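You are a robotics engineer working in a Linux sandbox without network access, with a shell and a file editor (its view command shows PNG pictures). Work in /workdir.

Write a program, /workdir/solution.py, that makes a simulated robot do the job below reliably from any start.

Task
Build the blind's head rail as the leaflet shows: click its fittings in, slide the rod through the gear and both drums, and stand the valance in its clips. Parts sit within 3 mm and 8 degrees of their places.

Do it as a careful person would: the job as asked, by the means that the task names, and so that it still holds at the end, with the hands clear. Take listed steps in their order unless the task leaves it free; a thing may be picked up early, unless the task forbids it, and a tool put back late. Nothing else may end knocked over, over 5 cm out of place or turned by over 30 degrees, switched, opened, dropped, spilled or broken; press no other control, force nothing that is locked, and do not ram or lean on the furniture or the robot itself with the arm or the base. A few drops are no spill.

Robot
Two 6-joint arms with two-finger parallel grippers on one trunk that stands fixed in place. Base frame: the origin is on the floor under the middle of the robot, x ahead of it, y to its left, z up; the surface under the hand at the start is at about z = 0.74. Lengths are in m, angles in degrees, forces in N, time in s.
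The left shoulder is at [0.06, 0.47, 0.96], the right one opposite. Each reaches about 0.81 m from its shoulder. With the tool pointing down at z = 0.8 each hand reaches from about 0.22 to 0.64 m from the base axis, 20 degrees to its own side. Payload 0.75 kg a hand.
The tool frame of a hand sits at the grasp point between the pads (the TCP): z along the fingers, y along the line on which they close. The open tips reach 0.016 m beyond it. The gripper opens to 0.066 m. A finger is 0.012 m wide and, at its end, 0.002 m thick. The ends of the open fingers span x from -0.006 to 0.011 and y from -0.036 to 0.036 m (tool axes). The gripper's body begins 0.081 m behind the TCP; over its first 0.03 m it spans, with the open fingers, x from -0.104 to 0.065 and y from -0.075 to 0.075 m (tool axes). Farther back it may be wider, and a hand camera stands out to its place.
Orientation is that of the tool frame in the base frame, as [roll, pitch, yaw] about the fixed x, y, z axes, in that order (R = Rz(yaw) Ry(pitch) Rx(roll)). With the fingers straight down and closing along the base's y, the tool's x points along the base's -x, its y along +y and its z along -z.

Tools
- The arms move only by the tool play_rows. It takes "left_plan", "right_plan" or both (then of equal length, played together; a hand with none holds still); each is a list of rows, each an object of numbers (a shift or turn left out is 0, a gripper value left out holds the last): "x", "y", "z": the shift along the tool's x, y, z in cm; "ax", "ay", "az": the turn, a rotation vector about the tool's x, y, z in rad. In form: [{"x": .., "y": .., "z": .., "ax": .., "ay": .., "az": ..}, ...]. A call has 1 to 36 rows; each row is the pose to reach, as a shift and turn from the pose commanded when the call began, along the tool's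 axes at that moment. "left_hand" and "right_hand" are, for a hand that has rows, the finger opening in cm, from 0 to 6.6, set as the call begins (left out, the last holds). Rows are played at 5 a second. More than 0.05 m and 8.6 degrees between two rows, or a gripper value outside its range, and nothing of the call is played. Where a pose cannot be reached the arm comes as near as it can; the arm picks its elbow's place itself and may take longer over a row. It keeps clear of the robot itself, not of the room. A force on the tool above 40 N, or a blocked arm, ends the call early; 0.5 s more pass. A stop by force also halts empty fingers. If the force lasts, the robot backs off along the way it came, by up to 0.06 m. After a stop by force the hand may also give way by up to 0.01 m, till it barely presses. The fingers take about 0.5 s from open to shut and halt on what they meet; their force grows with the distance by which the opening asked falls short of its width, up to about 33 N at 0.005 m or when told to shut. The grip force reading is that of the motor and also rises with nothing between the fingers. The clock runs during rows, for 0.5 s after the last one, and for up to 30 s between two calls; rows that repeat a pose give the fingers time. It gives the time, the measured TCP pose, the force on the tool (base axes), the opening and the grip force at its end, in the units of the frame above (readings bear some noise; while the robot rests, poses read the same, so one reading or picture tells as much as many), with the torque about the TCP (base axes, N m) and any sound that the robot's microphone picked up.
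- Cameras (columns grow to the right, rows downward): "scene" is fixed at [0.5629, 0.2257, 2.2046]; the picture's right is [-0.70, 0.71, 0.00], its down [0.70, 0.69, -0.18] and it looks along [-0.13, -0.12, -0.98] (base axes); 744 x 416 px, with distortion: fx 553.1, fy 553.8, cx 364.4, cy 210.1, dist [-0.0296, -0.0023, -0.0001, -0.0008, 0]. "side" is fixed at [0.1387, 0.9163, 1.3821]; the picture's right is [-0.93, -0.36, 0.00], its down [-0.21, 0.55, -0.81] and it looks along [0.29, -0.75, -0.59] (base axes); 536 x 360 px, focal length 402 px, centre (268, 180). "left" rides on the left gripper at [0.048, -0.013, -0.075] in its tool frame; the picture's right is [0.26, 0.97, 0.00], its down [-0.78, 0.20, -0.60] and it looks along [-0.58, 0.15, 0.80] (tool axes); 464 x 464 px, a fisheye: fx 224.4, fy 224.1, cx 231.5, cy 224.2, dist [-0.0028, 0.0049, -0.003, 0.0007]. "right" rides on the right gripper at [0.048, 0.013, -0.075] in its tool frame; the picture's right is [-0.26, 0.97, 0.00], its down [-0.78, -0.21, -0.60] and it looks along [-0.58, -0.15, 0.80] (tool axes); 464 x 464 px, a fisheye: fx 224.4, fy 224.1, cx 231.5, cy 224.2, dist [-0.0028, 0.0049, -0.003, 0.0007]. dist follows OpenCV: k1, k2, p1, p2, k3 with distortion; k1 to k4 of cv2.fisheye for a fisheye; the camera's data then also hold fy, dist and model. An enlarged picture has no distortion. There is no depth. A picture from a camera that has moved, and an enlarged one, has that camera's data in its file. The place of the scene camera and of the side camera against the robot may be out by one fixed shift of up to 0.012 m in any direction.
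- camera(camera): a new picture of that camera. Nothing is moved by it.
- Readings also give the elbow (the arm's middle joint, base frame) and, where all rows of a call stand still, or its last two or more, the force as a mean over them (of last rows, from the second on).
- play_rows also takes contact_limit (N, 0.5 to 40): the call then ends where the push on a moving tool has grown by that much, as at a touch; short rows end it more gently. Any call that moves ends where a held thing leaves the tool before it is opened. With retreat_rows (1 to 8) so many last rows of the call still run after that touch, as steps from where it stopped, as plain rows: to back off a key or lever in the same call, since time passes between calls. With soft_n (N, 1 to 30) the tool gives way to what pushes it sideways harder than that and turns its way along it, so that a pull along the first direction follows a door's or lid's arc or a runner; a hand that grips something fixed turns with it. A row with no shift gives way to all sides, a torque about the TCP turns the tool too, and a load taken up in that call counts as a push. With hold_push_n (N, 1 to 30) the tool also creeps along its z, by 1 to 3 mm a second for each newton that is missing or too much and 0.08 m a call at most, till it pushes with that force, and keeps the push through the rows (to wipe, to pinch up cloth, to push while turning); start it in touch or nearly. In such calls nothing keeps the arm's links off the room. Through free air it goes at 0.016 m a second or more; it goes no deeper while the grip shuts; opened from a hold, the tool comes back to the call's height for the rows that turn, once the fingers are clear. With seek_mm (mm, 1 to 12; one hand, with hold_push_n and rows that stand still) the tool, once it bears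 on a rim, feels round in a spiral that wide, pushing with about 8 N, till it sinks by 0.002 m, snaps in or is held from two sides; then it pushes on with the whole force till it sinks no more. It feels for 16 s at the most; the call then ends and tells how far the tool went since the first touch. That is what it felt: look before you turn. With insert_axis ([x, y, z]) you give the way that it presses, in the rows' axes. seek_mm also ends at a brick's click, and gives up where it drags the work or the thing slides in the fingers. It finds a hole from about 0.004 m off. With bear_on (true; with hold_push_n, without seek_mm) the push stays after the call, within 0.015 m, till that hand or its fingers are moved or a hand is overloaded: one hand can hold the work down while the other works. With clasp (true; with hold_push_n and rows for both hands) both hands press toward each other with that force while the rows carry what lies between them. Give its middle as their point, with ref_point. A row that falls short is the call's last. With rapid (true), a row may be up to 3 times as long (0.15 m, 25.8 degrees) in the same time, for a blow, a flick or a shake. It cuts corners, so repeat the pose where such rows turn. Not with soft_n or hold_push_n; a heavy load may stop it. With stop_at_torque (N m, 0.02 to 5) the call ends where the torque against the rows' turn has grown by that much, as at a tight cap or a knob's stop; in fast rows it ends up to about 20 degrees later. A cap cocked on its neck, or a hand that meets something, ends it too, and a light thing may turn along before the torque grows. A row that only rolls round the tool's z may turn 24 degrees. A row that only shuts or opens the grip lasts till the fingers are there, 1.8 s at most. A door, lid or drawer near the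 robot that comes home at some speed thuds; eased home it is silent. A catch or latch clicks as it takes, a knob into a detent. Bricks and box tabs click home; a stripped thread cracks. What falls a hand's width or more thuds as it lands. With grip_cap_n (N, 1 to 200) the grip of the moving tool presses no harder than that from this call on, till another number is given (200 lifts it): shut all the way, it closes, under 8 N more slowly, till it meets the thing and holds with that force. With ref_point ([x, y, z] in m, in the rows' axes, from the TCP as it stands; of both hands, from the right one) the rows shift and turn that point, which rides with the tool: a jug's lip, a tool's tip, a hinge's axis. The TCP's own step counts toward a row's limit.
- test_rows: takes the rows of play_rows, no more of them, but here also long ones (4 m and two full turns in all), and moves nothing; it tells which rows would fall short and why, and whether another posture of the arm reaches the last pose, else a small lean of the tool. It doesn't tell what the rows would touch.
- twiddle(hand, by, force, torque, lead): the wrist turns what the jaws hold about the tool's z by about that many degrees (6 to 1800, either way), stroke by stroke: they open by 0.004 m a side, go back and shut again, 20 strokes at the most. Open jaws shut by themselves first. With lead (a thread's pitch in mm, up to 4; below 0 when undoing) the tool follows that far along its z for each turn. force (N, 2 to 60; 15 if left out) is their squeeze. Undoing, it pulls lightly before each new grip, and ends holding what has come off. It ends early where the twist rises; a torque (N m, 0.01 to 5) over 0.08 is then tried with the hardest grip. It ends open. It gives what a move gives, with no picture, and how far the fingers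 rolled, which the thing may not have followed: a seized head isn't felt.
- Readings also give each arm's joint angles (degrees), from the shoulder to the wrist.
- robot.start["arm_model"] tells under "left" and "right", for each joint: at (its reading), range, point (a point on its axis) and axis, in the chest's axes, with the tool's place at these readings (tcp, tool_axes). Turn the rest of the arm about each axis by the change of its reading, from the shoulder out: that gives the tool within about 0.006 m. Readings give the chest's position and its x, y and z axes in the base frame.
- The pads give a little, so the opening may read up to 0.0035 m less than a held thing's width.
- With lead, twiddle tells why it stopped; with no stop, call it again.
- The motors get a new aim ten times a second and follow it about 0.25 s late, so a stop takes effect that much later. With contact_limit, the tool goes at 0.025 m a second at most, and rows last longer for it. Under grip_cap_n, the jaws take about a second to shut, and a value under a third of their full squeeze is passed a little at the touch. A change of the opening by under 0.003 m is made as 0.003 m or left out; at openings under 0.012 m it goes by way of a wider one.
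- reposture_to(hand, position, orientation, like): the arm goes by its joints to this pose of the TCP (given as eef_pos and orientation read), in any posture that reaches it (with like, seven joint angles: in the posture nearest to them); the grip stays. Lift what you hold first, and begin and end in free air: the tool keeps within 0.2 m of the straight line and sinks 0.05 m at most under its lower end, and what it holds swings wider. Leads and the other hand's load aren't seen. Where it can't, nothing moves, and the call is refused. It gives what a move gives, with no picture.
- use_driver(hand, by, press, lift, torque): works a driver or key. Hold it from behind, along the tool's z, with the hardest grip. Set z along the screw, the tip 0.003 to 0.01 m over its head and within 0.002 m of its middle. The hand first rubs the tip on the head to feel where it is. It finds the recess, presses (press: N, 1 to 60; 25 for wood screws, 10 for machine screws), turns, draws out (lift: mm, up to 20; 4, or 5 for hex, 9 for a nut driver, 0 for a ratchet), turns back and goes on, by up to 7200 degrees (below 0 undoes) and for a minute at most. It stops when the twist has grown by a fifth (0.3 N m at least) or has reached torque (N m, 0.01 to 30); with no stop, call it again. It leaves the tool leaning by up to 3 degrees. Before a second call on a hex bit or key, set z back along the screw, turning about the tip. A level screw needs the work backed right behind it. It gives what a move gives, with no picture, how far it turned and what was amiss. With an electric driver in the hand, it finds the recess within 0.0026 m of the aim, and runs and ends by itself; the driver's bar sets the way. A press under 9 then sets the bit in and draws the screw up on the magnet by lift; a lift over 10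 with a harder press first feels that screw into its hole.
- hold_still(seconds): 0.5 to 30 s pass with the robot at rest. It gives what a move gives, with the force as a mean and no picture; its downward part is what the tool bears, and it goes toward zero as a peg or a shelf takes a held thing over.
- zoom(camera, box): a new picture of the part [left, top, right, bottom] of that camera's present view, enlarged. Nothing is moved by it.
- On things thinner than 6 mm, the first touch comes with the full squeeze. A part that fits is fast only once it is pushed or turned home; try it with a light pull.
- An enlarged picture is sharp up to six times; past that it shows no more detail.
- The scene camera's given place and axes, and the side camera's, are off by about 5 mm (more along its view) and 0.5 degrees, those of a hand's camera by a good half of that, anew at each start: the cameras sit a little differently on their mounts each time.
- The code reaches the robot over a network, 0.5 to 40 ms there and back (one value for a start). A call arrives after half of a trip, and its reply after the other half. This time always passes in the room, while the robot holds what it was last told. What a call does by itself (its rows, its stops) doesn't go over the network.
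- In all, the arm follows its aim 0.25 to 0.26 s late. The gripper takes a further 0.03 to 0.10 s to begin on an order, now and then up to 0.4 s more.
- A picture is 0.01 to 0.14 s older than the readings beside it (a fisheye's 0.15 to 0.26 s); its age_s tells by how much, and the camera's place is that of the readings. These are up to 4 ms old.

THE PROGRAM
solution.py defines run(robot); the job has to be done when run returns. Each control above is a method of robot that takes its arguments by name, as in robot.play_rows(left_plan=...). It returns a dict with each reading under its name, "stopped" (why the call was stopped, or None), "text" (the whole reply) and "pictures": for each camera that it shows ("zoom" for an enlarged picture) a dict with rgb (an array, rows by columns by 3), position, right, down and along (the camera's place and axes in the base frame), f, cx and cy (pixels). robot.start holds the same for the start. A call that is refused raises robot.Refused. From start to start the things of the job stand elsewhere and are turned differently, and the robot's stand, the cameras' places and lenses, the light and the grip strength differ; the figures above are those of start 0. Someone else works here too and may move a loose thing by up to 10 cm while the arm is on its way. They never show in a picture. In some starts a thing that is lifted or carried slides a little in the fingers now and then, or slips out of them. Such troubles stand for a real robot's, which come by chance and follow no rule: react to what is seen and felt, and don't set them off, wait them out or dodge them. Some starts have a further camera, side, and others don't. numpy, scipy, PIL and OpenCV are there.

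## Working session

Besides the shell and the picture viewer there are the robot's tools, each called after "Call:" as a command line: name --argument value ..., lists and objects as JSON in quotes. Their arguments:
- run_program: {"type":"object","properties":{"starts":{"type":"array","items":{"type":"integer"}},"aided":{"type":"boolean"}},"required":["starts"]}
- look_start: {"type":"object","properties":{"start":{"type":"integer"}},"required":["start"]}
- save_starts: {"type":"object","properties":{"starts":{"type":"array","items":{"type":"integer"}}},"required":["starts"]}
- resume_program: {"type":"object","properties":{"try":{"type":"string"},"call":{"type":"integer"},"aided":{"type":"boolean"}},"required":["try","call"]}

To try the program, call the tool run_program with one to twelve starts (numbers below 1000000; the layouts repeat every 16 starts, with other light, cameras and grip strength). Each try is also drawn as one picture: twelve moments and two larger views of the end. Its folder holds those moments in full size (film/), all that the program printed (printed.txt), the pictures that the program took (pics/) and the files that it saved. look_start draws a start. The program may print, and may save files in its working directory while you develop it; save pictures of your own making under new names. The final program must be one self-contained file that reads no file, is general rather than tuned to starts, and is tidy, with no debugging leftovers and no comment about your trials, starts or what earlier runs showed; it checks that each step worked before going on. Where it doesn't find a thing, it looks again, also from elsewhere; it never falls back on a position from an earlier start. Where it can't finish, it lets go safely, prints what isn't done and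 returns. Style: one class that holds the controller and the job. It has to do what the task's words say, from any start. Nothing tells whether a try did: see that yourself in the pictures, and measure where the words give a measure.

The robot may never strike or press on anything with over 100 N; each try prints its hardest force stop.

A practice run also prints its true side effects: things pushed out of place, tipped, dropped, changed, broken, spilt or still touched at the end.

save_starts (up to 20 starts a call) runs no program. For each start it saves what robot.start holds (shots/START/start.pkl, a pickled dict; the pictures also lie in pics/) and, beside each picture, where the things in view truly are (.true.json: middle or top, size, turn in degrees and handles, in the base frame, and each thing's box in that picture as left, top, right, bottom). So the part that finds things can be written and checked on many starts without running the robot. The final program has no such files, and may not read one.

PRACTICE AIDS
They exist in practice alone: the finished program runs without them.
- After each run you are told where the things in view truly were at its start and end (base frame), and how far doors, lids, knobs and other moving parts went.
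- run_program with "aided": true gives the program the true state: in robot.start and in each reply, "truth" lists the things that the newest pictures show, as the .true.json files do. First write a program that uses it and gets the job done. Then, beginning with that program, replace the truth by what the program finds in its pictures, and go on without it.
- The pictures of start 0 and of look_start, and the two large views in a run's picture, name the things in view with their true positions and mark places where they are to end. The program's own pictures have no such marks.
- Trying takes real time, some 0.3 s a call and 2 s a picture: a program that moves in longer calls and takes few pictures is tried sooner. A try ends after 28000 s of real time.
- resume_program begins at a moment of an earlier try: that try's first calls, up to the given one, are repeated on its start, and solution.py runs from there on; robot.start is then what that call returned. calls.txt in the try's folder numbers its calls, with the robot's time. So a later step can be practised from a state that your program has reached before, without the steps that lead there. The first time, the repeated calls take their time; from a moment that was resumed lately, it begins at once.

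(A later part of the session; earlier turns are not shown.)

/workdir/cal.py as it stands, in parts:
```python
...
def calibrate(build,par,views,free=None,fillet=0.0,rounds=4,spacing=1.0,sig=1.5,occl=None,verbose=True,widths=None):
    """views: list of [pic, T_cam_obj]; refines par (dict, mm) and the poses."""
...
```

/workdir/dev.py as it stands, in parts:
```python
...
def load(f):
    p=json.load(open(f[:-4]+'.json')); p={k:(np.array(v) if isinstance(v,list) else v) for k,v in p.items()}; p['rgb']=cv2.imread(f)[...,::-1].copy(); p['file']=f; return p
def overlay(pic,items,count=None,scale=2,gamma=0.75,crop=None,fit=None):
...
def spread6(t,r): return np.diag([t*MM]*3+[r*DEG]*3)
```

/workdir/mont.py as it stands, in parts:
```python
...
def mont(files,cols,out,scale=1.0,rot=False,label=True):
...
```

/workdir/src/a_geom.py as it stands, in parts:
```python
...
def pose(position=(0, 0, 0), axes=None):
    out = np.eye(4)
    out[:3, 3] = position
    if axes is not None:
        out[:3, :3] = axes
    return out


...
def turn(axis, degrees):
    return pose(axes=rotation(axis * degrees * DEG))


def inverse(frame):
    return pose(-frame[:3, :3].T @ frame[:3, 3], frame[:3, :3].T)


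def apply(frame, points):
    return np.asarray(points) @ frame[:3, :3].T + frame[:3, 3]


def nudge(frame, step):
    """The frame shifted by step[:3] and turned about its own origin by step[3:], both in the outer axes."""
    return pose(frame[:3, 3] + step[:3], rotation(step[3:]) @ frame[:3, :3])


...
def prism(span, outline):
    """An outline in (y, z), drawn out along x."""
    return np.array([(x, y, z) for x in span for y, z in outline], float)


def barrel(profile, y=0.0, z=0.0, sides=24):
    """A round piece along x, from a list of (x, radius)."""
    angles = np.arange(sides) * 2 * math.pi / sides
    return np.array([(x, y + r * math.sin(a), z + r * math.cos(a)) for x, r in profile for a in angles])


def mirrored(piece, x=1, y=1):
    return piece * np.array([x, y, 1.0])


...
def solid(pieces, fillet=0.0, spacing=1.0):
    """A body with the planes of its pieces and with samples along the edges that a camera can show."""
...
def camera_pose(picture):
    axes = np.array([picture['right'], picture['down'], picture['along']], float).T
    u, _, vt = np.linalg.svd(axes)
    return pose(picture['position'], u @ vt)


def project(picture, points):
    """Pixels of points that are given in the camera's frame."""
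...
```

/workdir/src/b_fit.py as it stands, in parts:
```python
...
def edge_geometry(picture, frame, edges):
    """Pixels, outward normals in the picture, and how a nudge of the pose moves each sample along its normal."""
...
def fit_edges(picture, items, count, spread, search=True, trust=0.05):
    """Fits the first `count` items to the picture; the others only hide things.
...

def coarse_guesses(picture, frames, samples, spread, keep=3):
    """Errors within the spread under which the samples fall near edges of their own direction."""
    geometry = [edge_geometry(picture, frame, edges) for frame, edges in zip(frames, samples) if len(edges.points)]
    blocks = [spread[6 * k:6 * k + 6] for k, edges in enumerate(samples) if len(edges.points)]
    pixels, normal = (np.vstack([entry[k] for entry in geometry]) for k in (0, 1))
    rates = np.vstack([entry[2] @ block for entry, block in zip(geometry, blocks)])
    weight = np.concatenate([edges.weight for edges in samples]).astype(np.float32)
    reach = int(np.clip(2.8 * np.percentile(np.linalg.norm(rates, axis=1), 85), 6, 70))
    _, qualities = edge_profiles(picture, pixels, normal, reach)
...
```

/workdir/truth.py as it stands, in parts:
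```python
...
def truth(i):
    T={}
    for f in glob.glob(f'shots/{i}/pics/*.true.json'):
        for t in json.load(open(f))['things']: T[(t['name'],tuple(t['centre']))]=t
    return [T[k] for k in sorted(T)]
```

View /workdir/v/m.png

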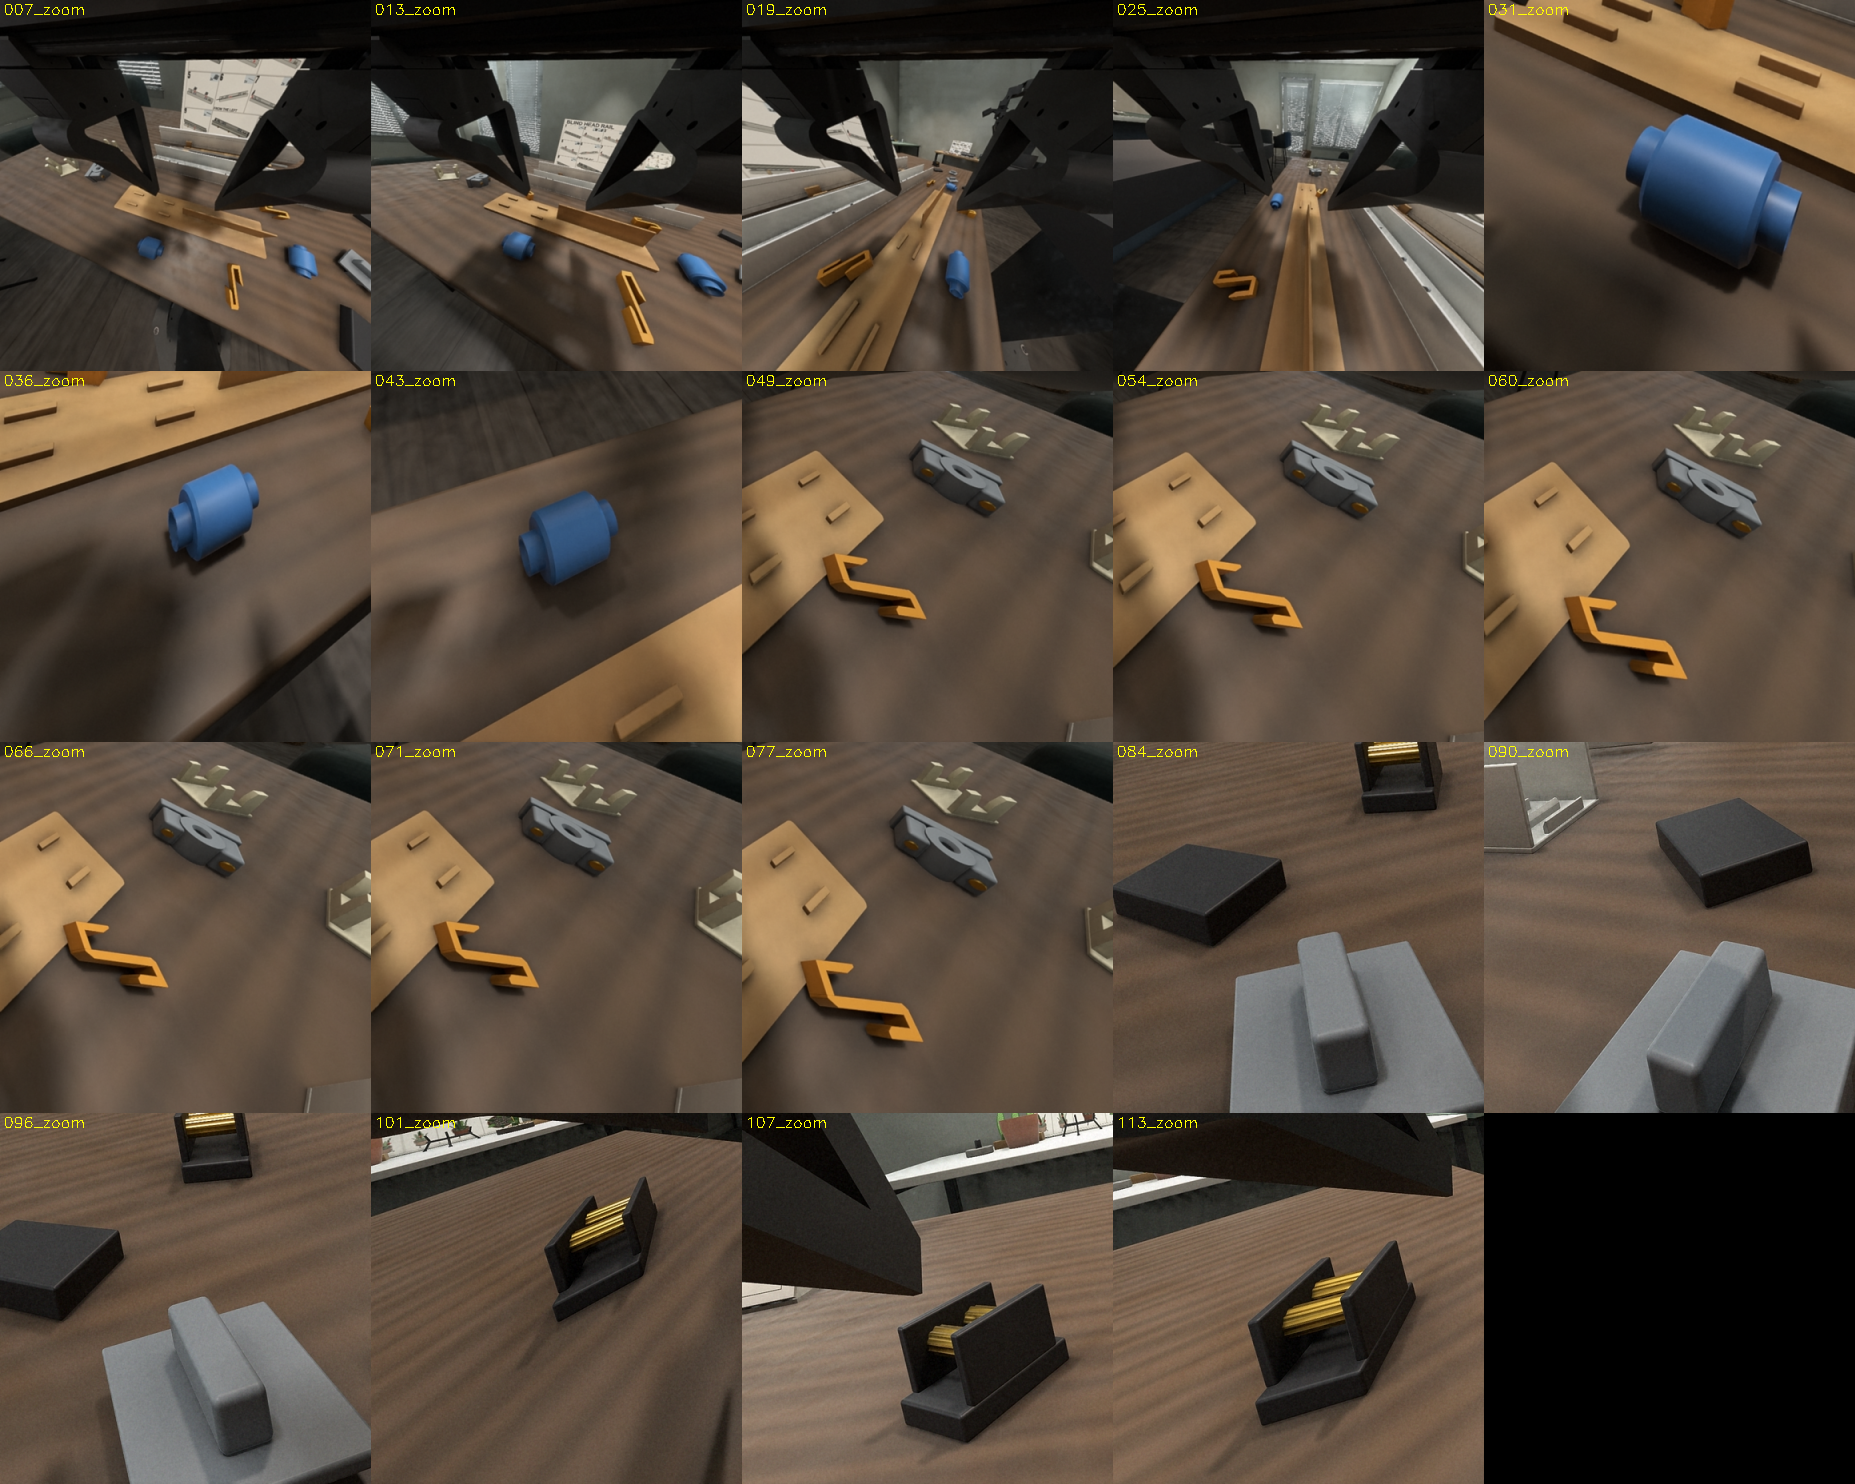

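```bash
cd /workdir; cat > models.py <<'E'
from cal import *
import inspect
def defaults(f): return {k:float(v.default) for k,v in inspect.signature(f).parameters.items()}
def gear(bx=13,by=25,bz=8,sx=11.5,sy0=9,sy1=22,sz=29,R=12,cz=21,cx=13,sc=16,sr=3,sh=1.2):
    P=[box((-bx,bx),(-by,by),(0,bz)),barrel([(-cx,R),(cx,R)],0,cz)]
    for s in (1,-1):
        P.append(box((-sx,sx),(s*sy0,s*sy1),(bz,sz)))
    return P
def lock(bx=16,by=25,bz=7,p0=12,p1=15.5,py=22,H=32,ry=8,rz=23,rr=5):
    P=[box((-bx,bx),(-by,by),(0,bz))]
    for s in (1,-1): P+=[box((s*p0,s*p1),(-py,py),(bz,H)),barrel([(-p0,rr),(p0,rr)],s*ry,rz,16)]
    return P
def cradle(bx=20,by=25,bz=3,x0=15,x1=20,y0=7.5,y1=21,H=35,cy=11,cz=27,sz=11):
    P=[box((-bx,bx),(-by,by),(0,bz))]
    for s in (1,-1):
        P.append(box((s*x0,s*x1),(-y0,y0),(bz,sz)))
        for t in (1,-1): P.append(mirrored(prism((x0,x1),[(y0,bz),(y1,bz),(y1,H),(cy,H),(y0,cz)]),s,t))
    return P
def drum(L=20,r=6.5,b=13,R=12.5,c=1.5,cr=11):
    return [barrel([(-L,r),(L,r)]),barrel([(-b,cr),(c-b,R),(b-c,R),(b,cr)])]
def cover(px=21,py=22,z0=8,z1=11,hx=5,hy=15,H=20,t0=15,t1=20,ty=7,tb=6):
    P=[box((-px,px),(-py,py),(z0,z1)),box((-hx,hx),(-hy,hy),(z1,H))]
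    for s in (1,-1): P.append(prism((s*t0,s*t1),[(-ty,z0),(ty,z0),(-tb,0),(tb,0)]))
    return P
def plate(t=5.5,w=25.5,H=37):
    return [box((-t,t),(-w,w),(0,H))]
def clip(w=8,sp=3,H=42,tb=38,a0=3.4,a1=6.4,az=26,ac=1.3,ah=2.5,c=1.6,bb=4,b0=10.3,b1=13.3,bz=22,bc=2,bh=5):
    x=(-w,w)
    return [prism(x,[(-sp,0),(0,bb),(0,H),(c-sp,H),(-sp,H-c)]),box(x,(0,a1),(tb,H)),
            prism(x,[(a0,tb),(a1,tb),(a1,az),(a0+ac,az),(a0,az+ah)]),box(x,(-b1,-sp),(0,bb)),
            prism(x,[(-b1,bb),(-b0,bb),(-b0,bz-bh),(-b0-bc,bz),(-b1,bz)])]
E
cat > t4.py <<'E'
from models import *
T0=truth(0)
def find(n,y): return [t for t in T0 if t['name']==n and abs(t['centre'][1]-y)<0.01][0]
r6='runs/006_start0/pics/%03d_zoom.png'; r7='runs/007_start0/pics/%03d_zoom.png'; r10='runs/010_start0/pics/%03d_zoom.png'; r11='runs/011_start0/pics/%03d_zoom.png'
jobs={'gear':(gear,0.8,[('tilt gear',0.43,[r7%23,r7%28,r7%32,r6%8,r11%60])]),
'lock':(lock,0.6,[('cord lock',-0.302,[r7%39,r7%44,r7%49,r6%9,r11%101,r11%107,r11%113])]),
'cradle':(cradle,0.3,[('drum cradle',0.479,[r7%56,r7%60,r7%65,r6%10]),('drum cradle',0.539,[r6%13])]),
'drum':(drum,0,[('ladder drum',-0.014,[r7%7,r7%11,r7%16,r6%6]),('ladder drum',0.22,[r6%7,r11%31,r11%36,r11%43])]),
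'cover':(cover,0.6,[('drum cover',-0.107,[r7%72,r7%77,r7%82,r6%11]),('drum cover',-0.225,[r6%14,r11%96])]),
'plate':(plate,0.8,[('end plate',-0.199,[r7%89,r7%93,r7%98,r6%12,r11%84,r11%90]),('end plate',-0.063,[r6%15])]),
'clip':(clip,0.15,[('valance clip',0.088,[r10%83,r10%89,r10%95,r10%77,r6%18])])}
out=[]
for name in sys.argv[1:]:
    fn,fil,L=jobs[name]; par=defaults(fn); body=solid(fn(**par),fil,0.5); views=[]
    for n,y,files in L:
        t=find(n,y)
        for f in files:
            pic=load(f); best=None
            ups=[np.eye(4)] if t['tilt']==0 else [turn(Y,90),turn(Y,-90)]
            for U in ups:
                for dyaw in ((0,) if t['tilt']==0 else (0,90,180,270)):
                    Tw=pose(t['centre'])@turn(Z,t['yaw']+dyaw)@U@pose(-body.centre)
                    T=inverse(camera_pose(pic))@Tw
                    small=dict(pic); k=3; small['rgb']=cv2.resize(pic['rgb'],None,fx=1/k,fy=1/k,interpolation=cv2.INTER_AREA)
                    for q in ('f','cx','cy'): small[q]=pic[q]/k
                    r=fit_edges(small,[(body,T)],1,spread6(8,3))
                    if r and (best is None or r.found[0]>best.found[0]): best=r
            views.append([pic,best.frames[0]])
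    fixed={'gear':'by','lock':'by','cradle':'by','drum':'L','cover':'py','plate':'w','clip':'H'}[name]
    print(name); body=calibrate(fn,par,views,[k for k in par if k!=fixed],fil,7,0.5,widths=(5,4,3,2,1.5,1,1))
    out+=[overlay(p,[(body,T)],scale=1,crop=380) for p,T in views[:5]]
mont(out,5,'v/m.png',1)
E
python3 t4.py gear lock cradle cover clip
```

```text
gear
bx=13.03±0.07 bz=8.81±0.04 sx=11.12±0.07 sy0=10.62±0.10 sy1=22.78±0.04 sz=29.03±0.07 R=13.11±0.03 cz=20.79±0.06 cx=13.25±0.07 sc=16.00±1.50 sr=3.00±1.50 sh=1.20±1.50 
  found [0.57 0.49 0.59 0.53 0.17]
lock
bx=15.84±0.06 bz=8.18±0.10 p0=12.25±0.03 p1=15.84±0.03 py=20.33±0.04 H=31.11±0.10 ry=8.19±0.02 rz=24.08±0.11 rr=4.87±0.02 
  found [0.58 0.46 0.37 0.53 0.08 0.16 0.11]
cradle
bx=19.94±0.04 bz=3.22±0.07 x0=15.01±0.02 x1=20.07±0.03 y0=7.55±0.03 y1=20.10±0.03 H=34.57±0.10 cy=11.03±0.04 cz=24.66±0.20 sz=13.38±0.09 
  found [0.77 0.72 0.61 0.7  0.67]
cover
px=21.01±0.04 z0=9.28±0.18 z1=9.59±0.18 hx=4.90±0.03 hy=14.67±0.04 H=19.81±0.19 t0=15.46±0.35 t1=19.95±0.08 ty=9.02±0.37 tb=6.97±0.18 
  found [0.52 0.55 0.54 0.73 0.76 0.17]
clip
w=7.94±0.04 sp=2.97±0.04 tb=38.19±0.09 a0=3.16±0.07 a1=6.23±0.06 az=26.07±0.05 ac=1.30±0.27 ah=2.52±0.51 c=1.67±0.12 bb=4.10±0.09 b0=9.70±0.07 b1=12.88±0.07 bz=21.21±0.06 bc=3.13±0.10 bh=3.73±0.27 
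  found [0.27 0.7  0.19 0.53 0.74]
```

View /workdir/v/m.png

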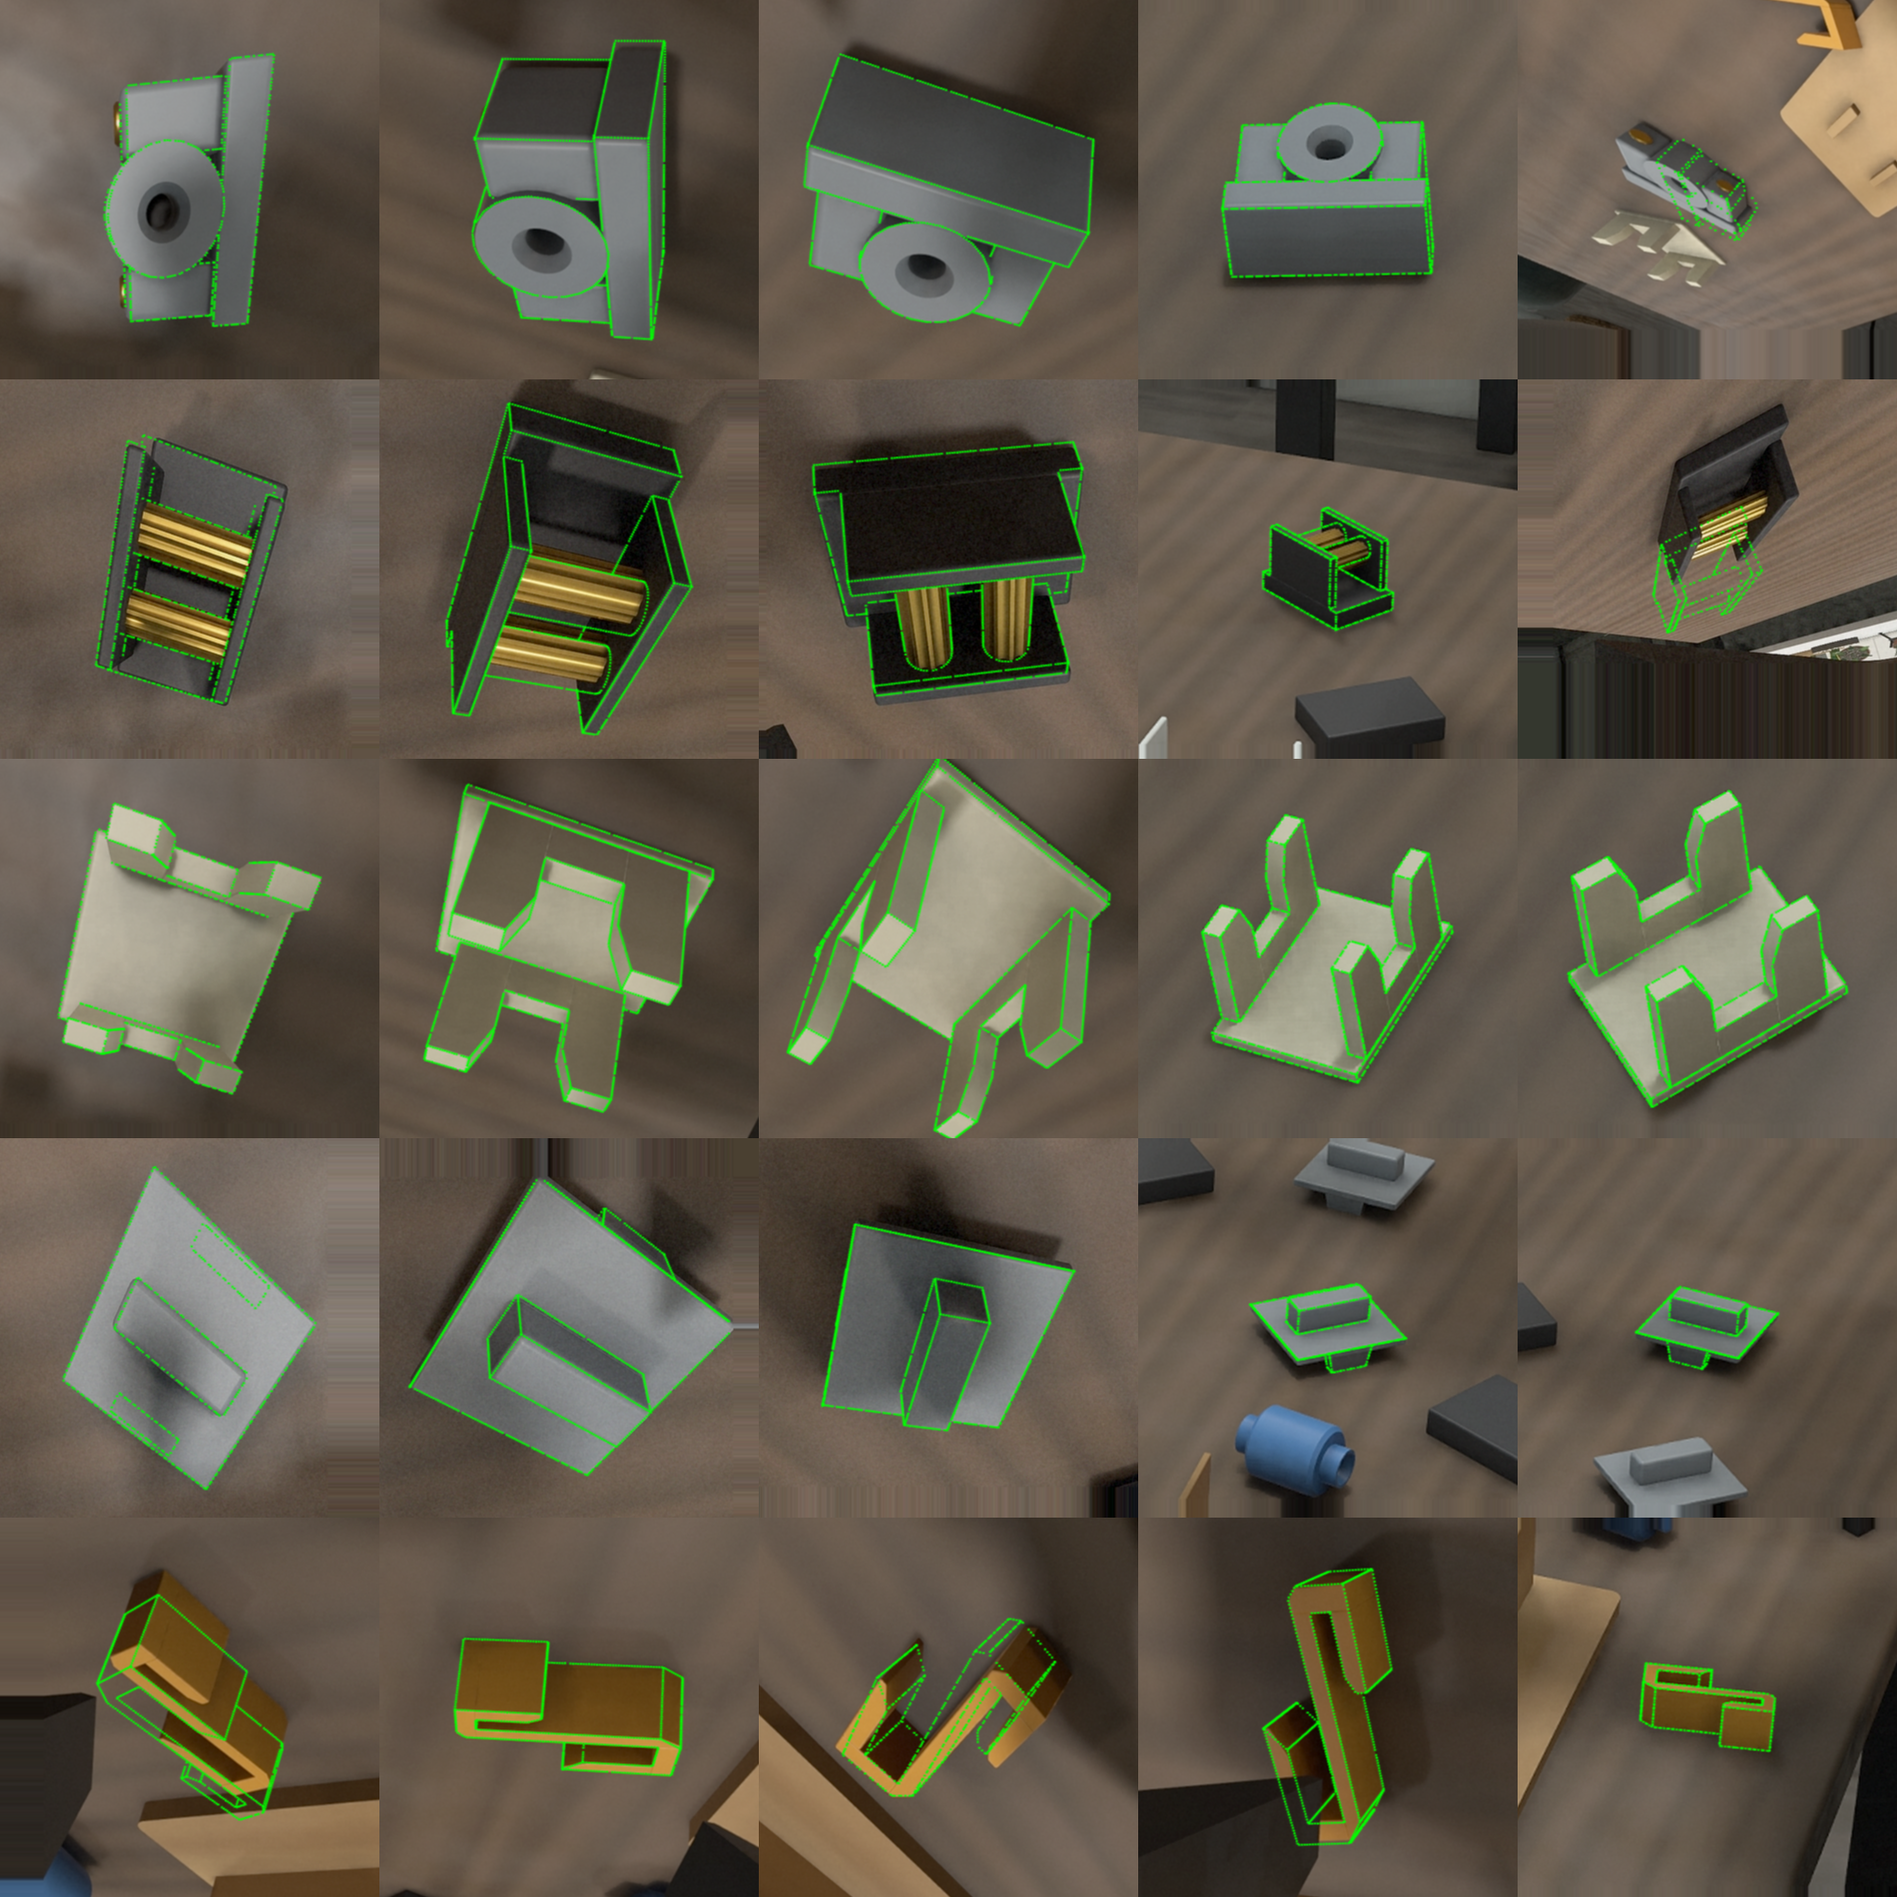

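```bash
cd /workdir; python3 - <<'E'
s=open('src/b_fit.py').read()
a=s.index("def coarse_guesses")
s=s[:a]+'''def direction_maps(picture, window, cell):
    """For eight directions: how clearly each cell of the window shows an edge that runs that way."""
    gx, gy = (slope[window] for slope in picture['slopes'])
    xx, yy, xy = (a[..., 0] * b[..., 0] + a[..., 1] * b[..., 1] + a[..., 2] * b[..., 2]
                  for a, b in ((gx, gx), (gy, gy), (gx, gy)))
    size = np.hypot(xx - yy, 2 * xy) + np.float32(1e-6)
    strength = size / (3 * picture['faint'][window] ** 2)
    quality = strength / (3 + strength) * (0.6 + 0.4 * strength / (40 + strength))
    cosine, sine = (xx - yy) / size, 2 * xy / size
    maps = []
    for k in range(8):
        match = np.maximum(cosine * np.float32(math.cos(k * math.pi / 4)) + sine * np.float32(math.sin(k * math.pi / 4)), 0)
        maps.append(cv2.dilate(quality * match * match, np.ones((cell, cell), np.uint8), anchor=(0, 0))[::cell, ::cell])
    return np.stack(maps, -1)


def coarse_guesses(picture, frames, samples, spread, keep=3):
    """Errors within the spread under which the samples fall near edges of their own direction."""
    pixels, normals, rates = [], [], []
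    for k, (frame, edges) in enumerate(zip(frames, samples)):
        if len(edges.points):
            here, normal, _ = edge_geometry(picture, frame, edges)
            steps = [project(picture, apply(nudge(frame, 1e-5 * step), edges.points)) - here for step in np.eye(6)]
            pixels.append(here)
            normals.append(normal)
            rates.append(np.stack(steps, -1) * 1e5 @ spread[6 * k:6 * k + 6])
    pixels, normals, rates = np.vstack(pixels), np.vstack(normals), np.vstack(rates)
    weight = np.concatenate([edges.weight for edges in samples]).astype(np.float32)
    _, sizes, axes = np.linalg.svd(rates.reshape(-1, rates.shape[2]) / math.sqrt(len(rates)), full_matrices=False)
    axes, sizes = axes[sizes > 0.3], sizes[sizes > 0.3]
    if not len(sizes) or sizes[0] < 0.8:
        return []
    rates = (rates @ axes.T).astype(np.float32)
    reach = min(3.5 * sizes[0] + 6, 120)
    left, top = np.maximum(pixels.min(0) - reach, 0).astype(int)
    right, bottom = (pixels.max(0) + reach).astype(int)
    cell = 2 if sizes[0] > 4 else 1
    maps = direction_maps(picture, (slice(top, bottom), slice(left, right)), cell)
    direction = np.rint(np.arctan2(normals[:, 1], normals[:, 0]) * 8 / math.pi).astype(int)[:, None] % 8
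    base = ((pixels - (left, top) + 0.5) / cell).astype(np.float32)
    random = np.random.default_rng(0)
    crowd = random.normal(size=(1500, len(sizes))) * 1.25
    for width in np.geomspace(max(sizes[0] / 3.5, 1.8), 1.3, 4):
        span = 2 * int(0.7 * width / cell + 0.5) + 1
        field = cv2.GaussianBlur(cv2.dilate(maps, np.ones((span, span), np.uint8)), (0, 0), 0.6 * width / cell)
        field -= 0.5 * cv2.blur(field, (4 * span + 5, 4 * span + 5))
        u, v = (np.clip(base[:, k:k + 1] + rates[:, k] @ (crowd.T / cell).astype(np.float32), 0,
                        field.shape[1 - k] - 1).astype(np.int32) for k in (0, 1))
        merit = weight @ field[v, u, direction] / weight.sum() - 0.002 * (crowd ** 2).sum(1)
        order, leaders = np.argsort(-merit)[:300], []
        while len(order) and len(leaders) < 10:
            leaders.append(crowd[order[0]])
            order = order[np.linalg.norm((crowd[order] - leaders[-1]) * sizes, axis=1) > 1.5 * width]
        scatter = np.minimum(0.8 * width / sizes, 0.8)
        crowd = np.vstack([leaders] + [leader + random.normal(size=(90, len(sizes))) * scatter for leader in leaders])
    return [leader @ axes for leader in leaders[:keep]]
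'''
open('src/b_fit.py','w').write(s)
s=open('t4.py').read()
s=s.replace("spread6(8,3)","spread6(10,3)").replace("widths=(5,4,3,2,1.5,1,1)","widths=(3,2,1.5,1,1,1,1)").replace("    fixed=","    views=[v for v in views if fit_edges(v[0],[(body,v[1])],1,spread6(1,1),False).found[0]>0.2]\n    fixed=")
open('t4.py','w').write(s)
s=open('models.py').read()
s=s.replace("sx=11.5,sy0=9,sy1=22,sz=29,R=12,cz=21,cx=13,sc=16,sr=3,sh=1.2","sx=11,sy0=10.5,sy1=23,sz=28.5,R=13,cz=20.5,cx=13")
s=s.replace("bz=7,p0=12,p1=15.5,py=22,H=32,ry=8,rz=23","bz=8,p0=12,p1=16,py=20.5,H=32,ry=8,rz=24").replace("z0=8,z1=11,hx=5,hy=15,H=20,t0=15,t1=20,ty=7,tb=6","z0=8,z1=10.5,hx=5,hy=15,H=20,t0=15,t1=20,ty=9,tb=7")
open('models.py','w').write(s)
E
python3 t4.py gear lock cover clip drum plate; python3 -c "
import cv2; im=cv2.imread('/workdir/v/m.png'); cv2.imwrite('/workdir/v/m.png',im[760:])"
```

```text
gear
bx=13.05±0.07 bz=8.83±0.04 sx=11.31±0.07 sy0=10.75±0.09 sy1=22.76±0.04 sz=28.96±0.07 R=13.16±0.03 cz=20.86±0.06 cx=13.17±0.07 
  found [0.58 0.47 0.59 0.52]
lock
bx=15.84±0.04 bz=8.51±0.06 p0=12.33±0.03 p1=15.92±0.03 py=20.06±0.03 H=31.62±0.08 ry=8.13±0.02 rz=23.56±0.09 rr=4.76±0.02 
  found [0.62 0.34 0.5  0.53 0.5  0.45 0.49]
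cover
px=20.97±0.04 z0=9.27±0.19 z1=9.56±0.19 hx=4.90±0.03 hy=14.66±0.04 H=19.79±0.19 t0=15.21±0.38 t1=19.91±0.08 ty=9.25±0.37 tb=6.93±0.18 
  found [0.5  0.56 0.55 0.74 0.75]
clip
w=7.80±0.03 sp=3.03±0.03 tb=38.20±0.07 a0=3.26±0.05 a1=6.36±0.04 az=26.11±0.05 ac=1.11±0.20 ah=2.72±0.41 c=1.51±0.06 bb=4.16±0.07 b0=10.00±0.05 b1=13.09±0.05 bz=21.16±0.05 bc=2.04±0.08 bh=5.13±0.35 
  found [0.66 0.71 0.64 0.53 0.76]
drum
r=7.00±0.03 b=13.52±0.03 R=13.07±0.02 c=1.48±0.04 cr=11.59±0.05 
  found [0.59 0.28 0.44 0.61 0.63 0.63 0.66 0.62]
plate
t=5.50±0.03 H=36.38±0.07 
  found [0.71 0.43 0.3  0.74 0.52 0.72]
```

View /workdir/v/m.png

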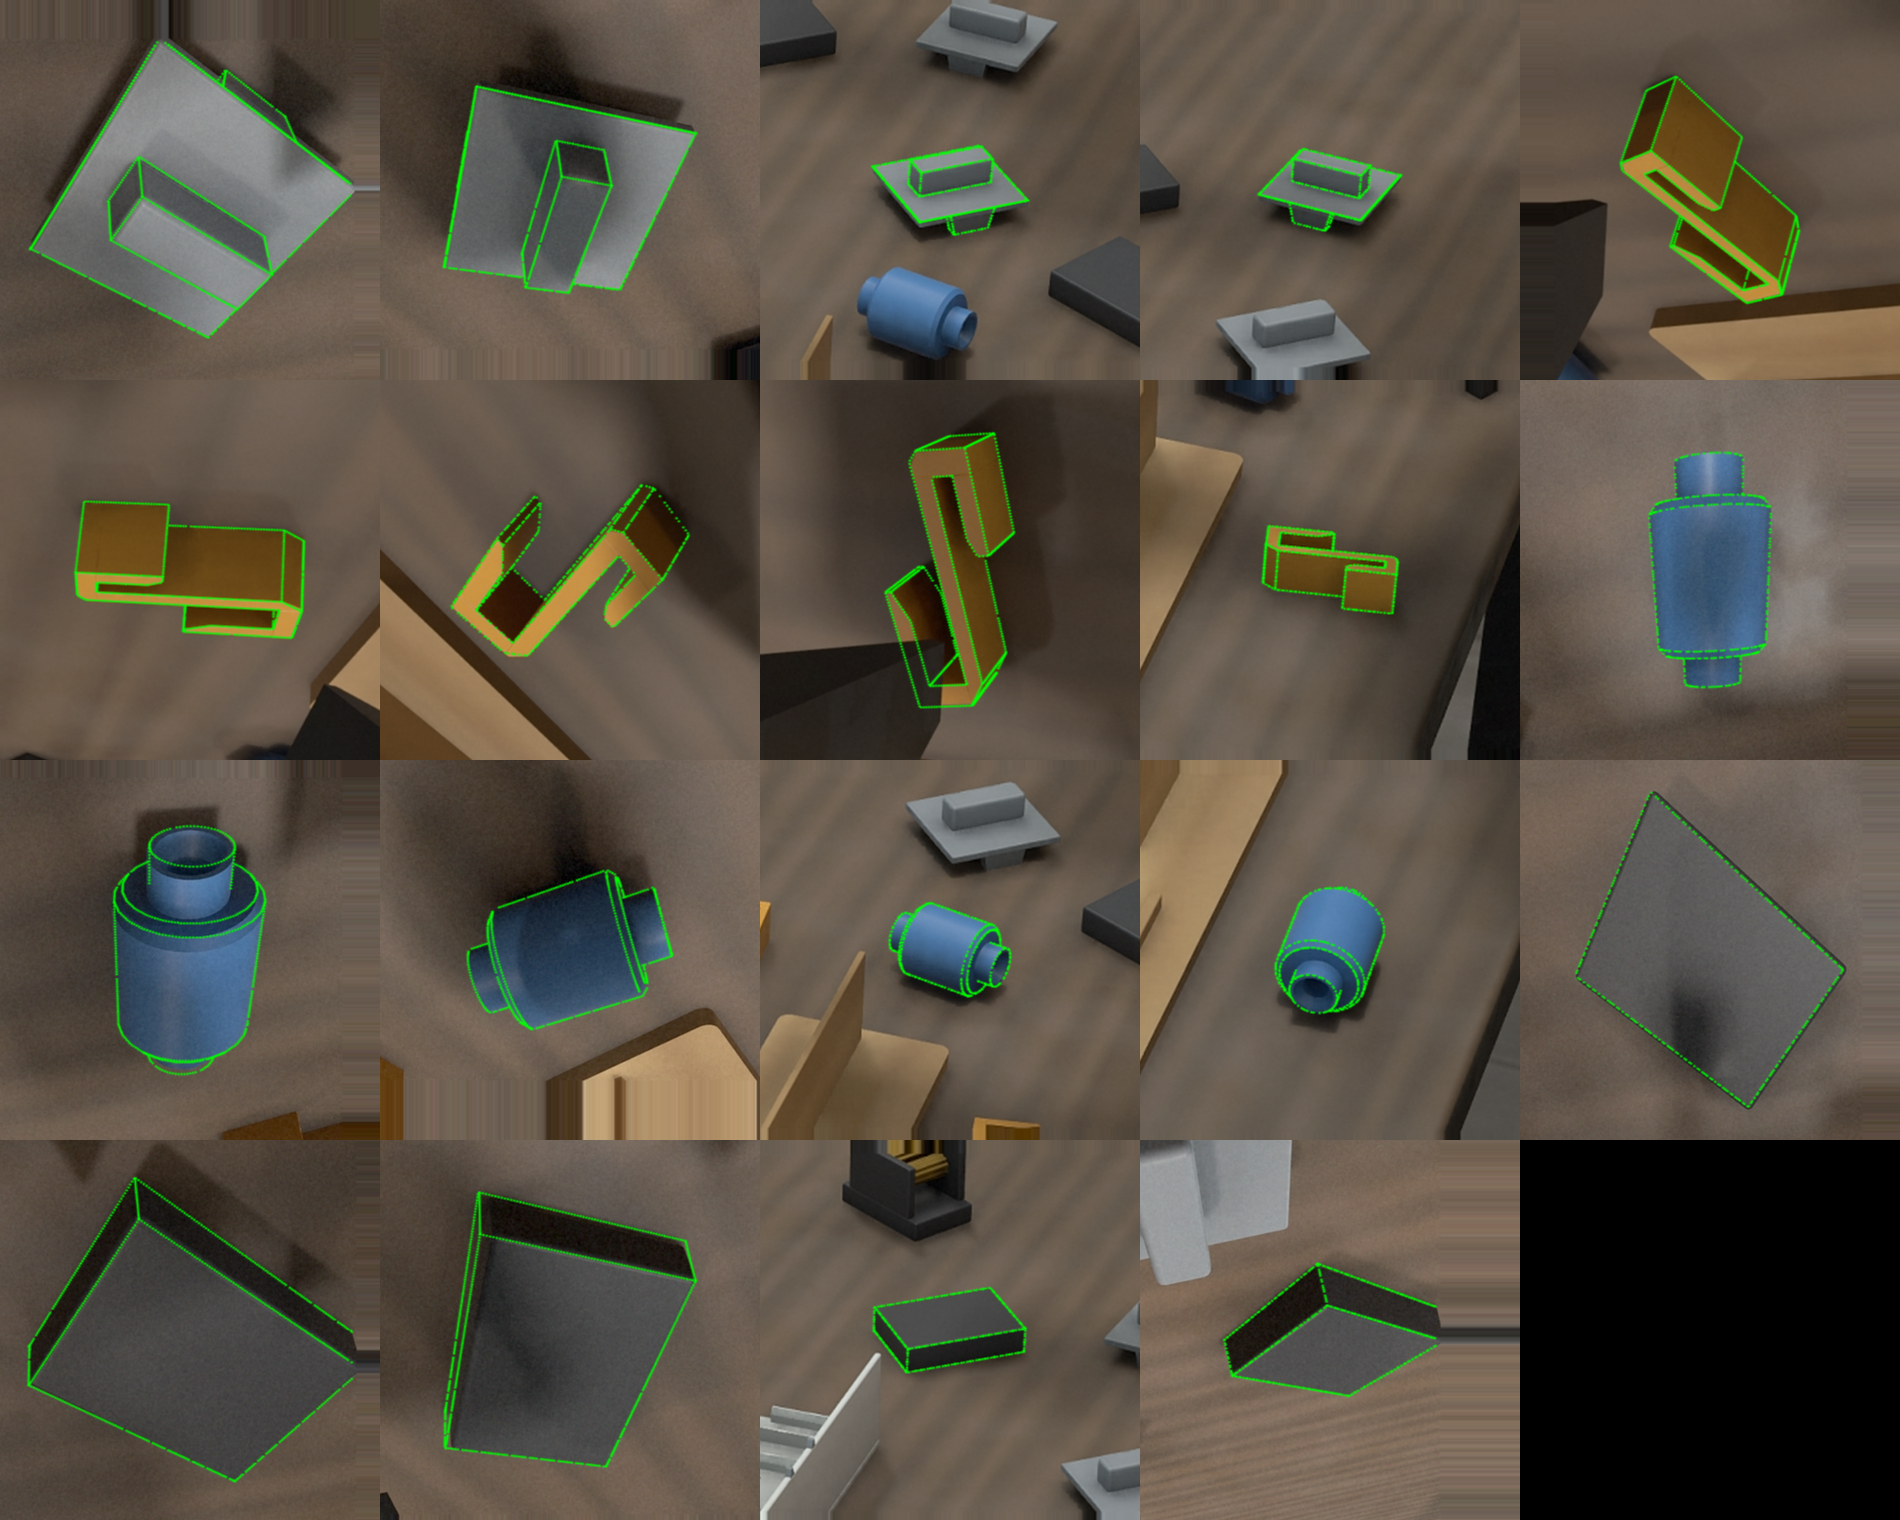

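```bash
cd /workdir; cat > t5.py <<'E'
from models import *
def finger(zt=16,tx0=-3.5,tx1=8.5,tt=1.5,x1=21,y1i=2,y1o=19,x0=-24,z0=-40,y0i=2.5,y0o=22,cx=22,cz=-40,cr=8,yi=2.5,yo=22):
    tip=box((tx0,tx1),(0,tt),(zt,))
    front=[(x1,y1i,-30),(x1,y1o,-30)]; back=[(x0,y0i,z0),(x0,y0o,z0)]
    bump=barrel([(yi,cr),(yo,cr)],cx,cz,16)[:,[1,0,2]]
    return [np.vstack([tip,front,back]),bump,box((x0+2,cx),(yi,yo),(-75,-40))]
def hand(w,**p):
    F=finger(**p); return [f+[0,w/2,0] for f in F]+[mirrored(f+[0,w/2,0],1,-1) for f in F]
def toolpose(r,h): return pose(r[h+'_eef_pos'],Rotation.from_euler('xyz',r[h+'_orientation'],degrees=True).as_matrix())
if __name__=='__main__':
    st,log=pickle.load(open('runs/009_start0/log.pkl','rb'))
    out=[]
    for r,p,z in [log[6],log[9]]:
        T=inverse(camera_pose(p))@toolpose(r,'left'); print(inverse(T))
        out+=[overlay(p,[(solid(hand(r['left_grip_width']/MM)),T)],scale=2,gamma=0.5)]
    for r,p,z in [log[0],log[3]]:
        T=inverse(camera_pose(z))@toolpose(r,'left')
        out+=[overlay(z,[(solid(hand(r['left_grip_width']/MM)),T)],scale=2,gamma=0.5)[:,:928]]
    mont(out,2,'v/m.png',1)
E
python3 t5.py
```

```text
[[ 0.26 -0.78 -0.58  0.05]
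 [ 0.97  0.21  0.15 -0.01]
 [ 0.   -0.6   0.8  -0.07]
 [ 0.    0.    0.    1.  ]]
[[ 0.26 -0.78 -0.58  0.05]
 [ 0.97  0.21  0.15 -0.01]
 [ 0.   -0.6   0.8  -0.07]
 [ 0.    0.    0.    1.  ]]
```

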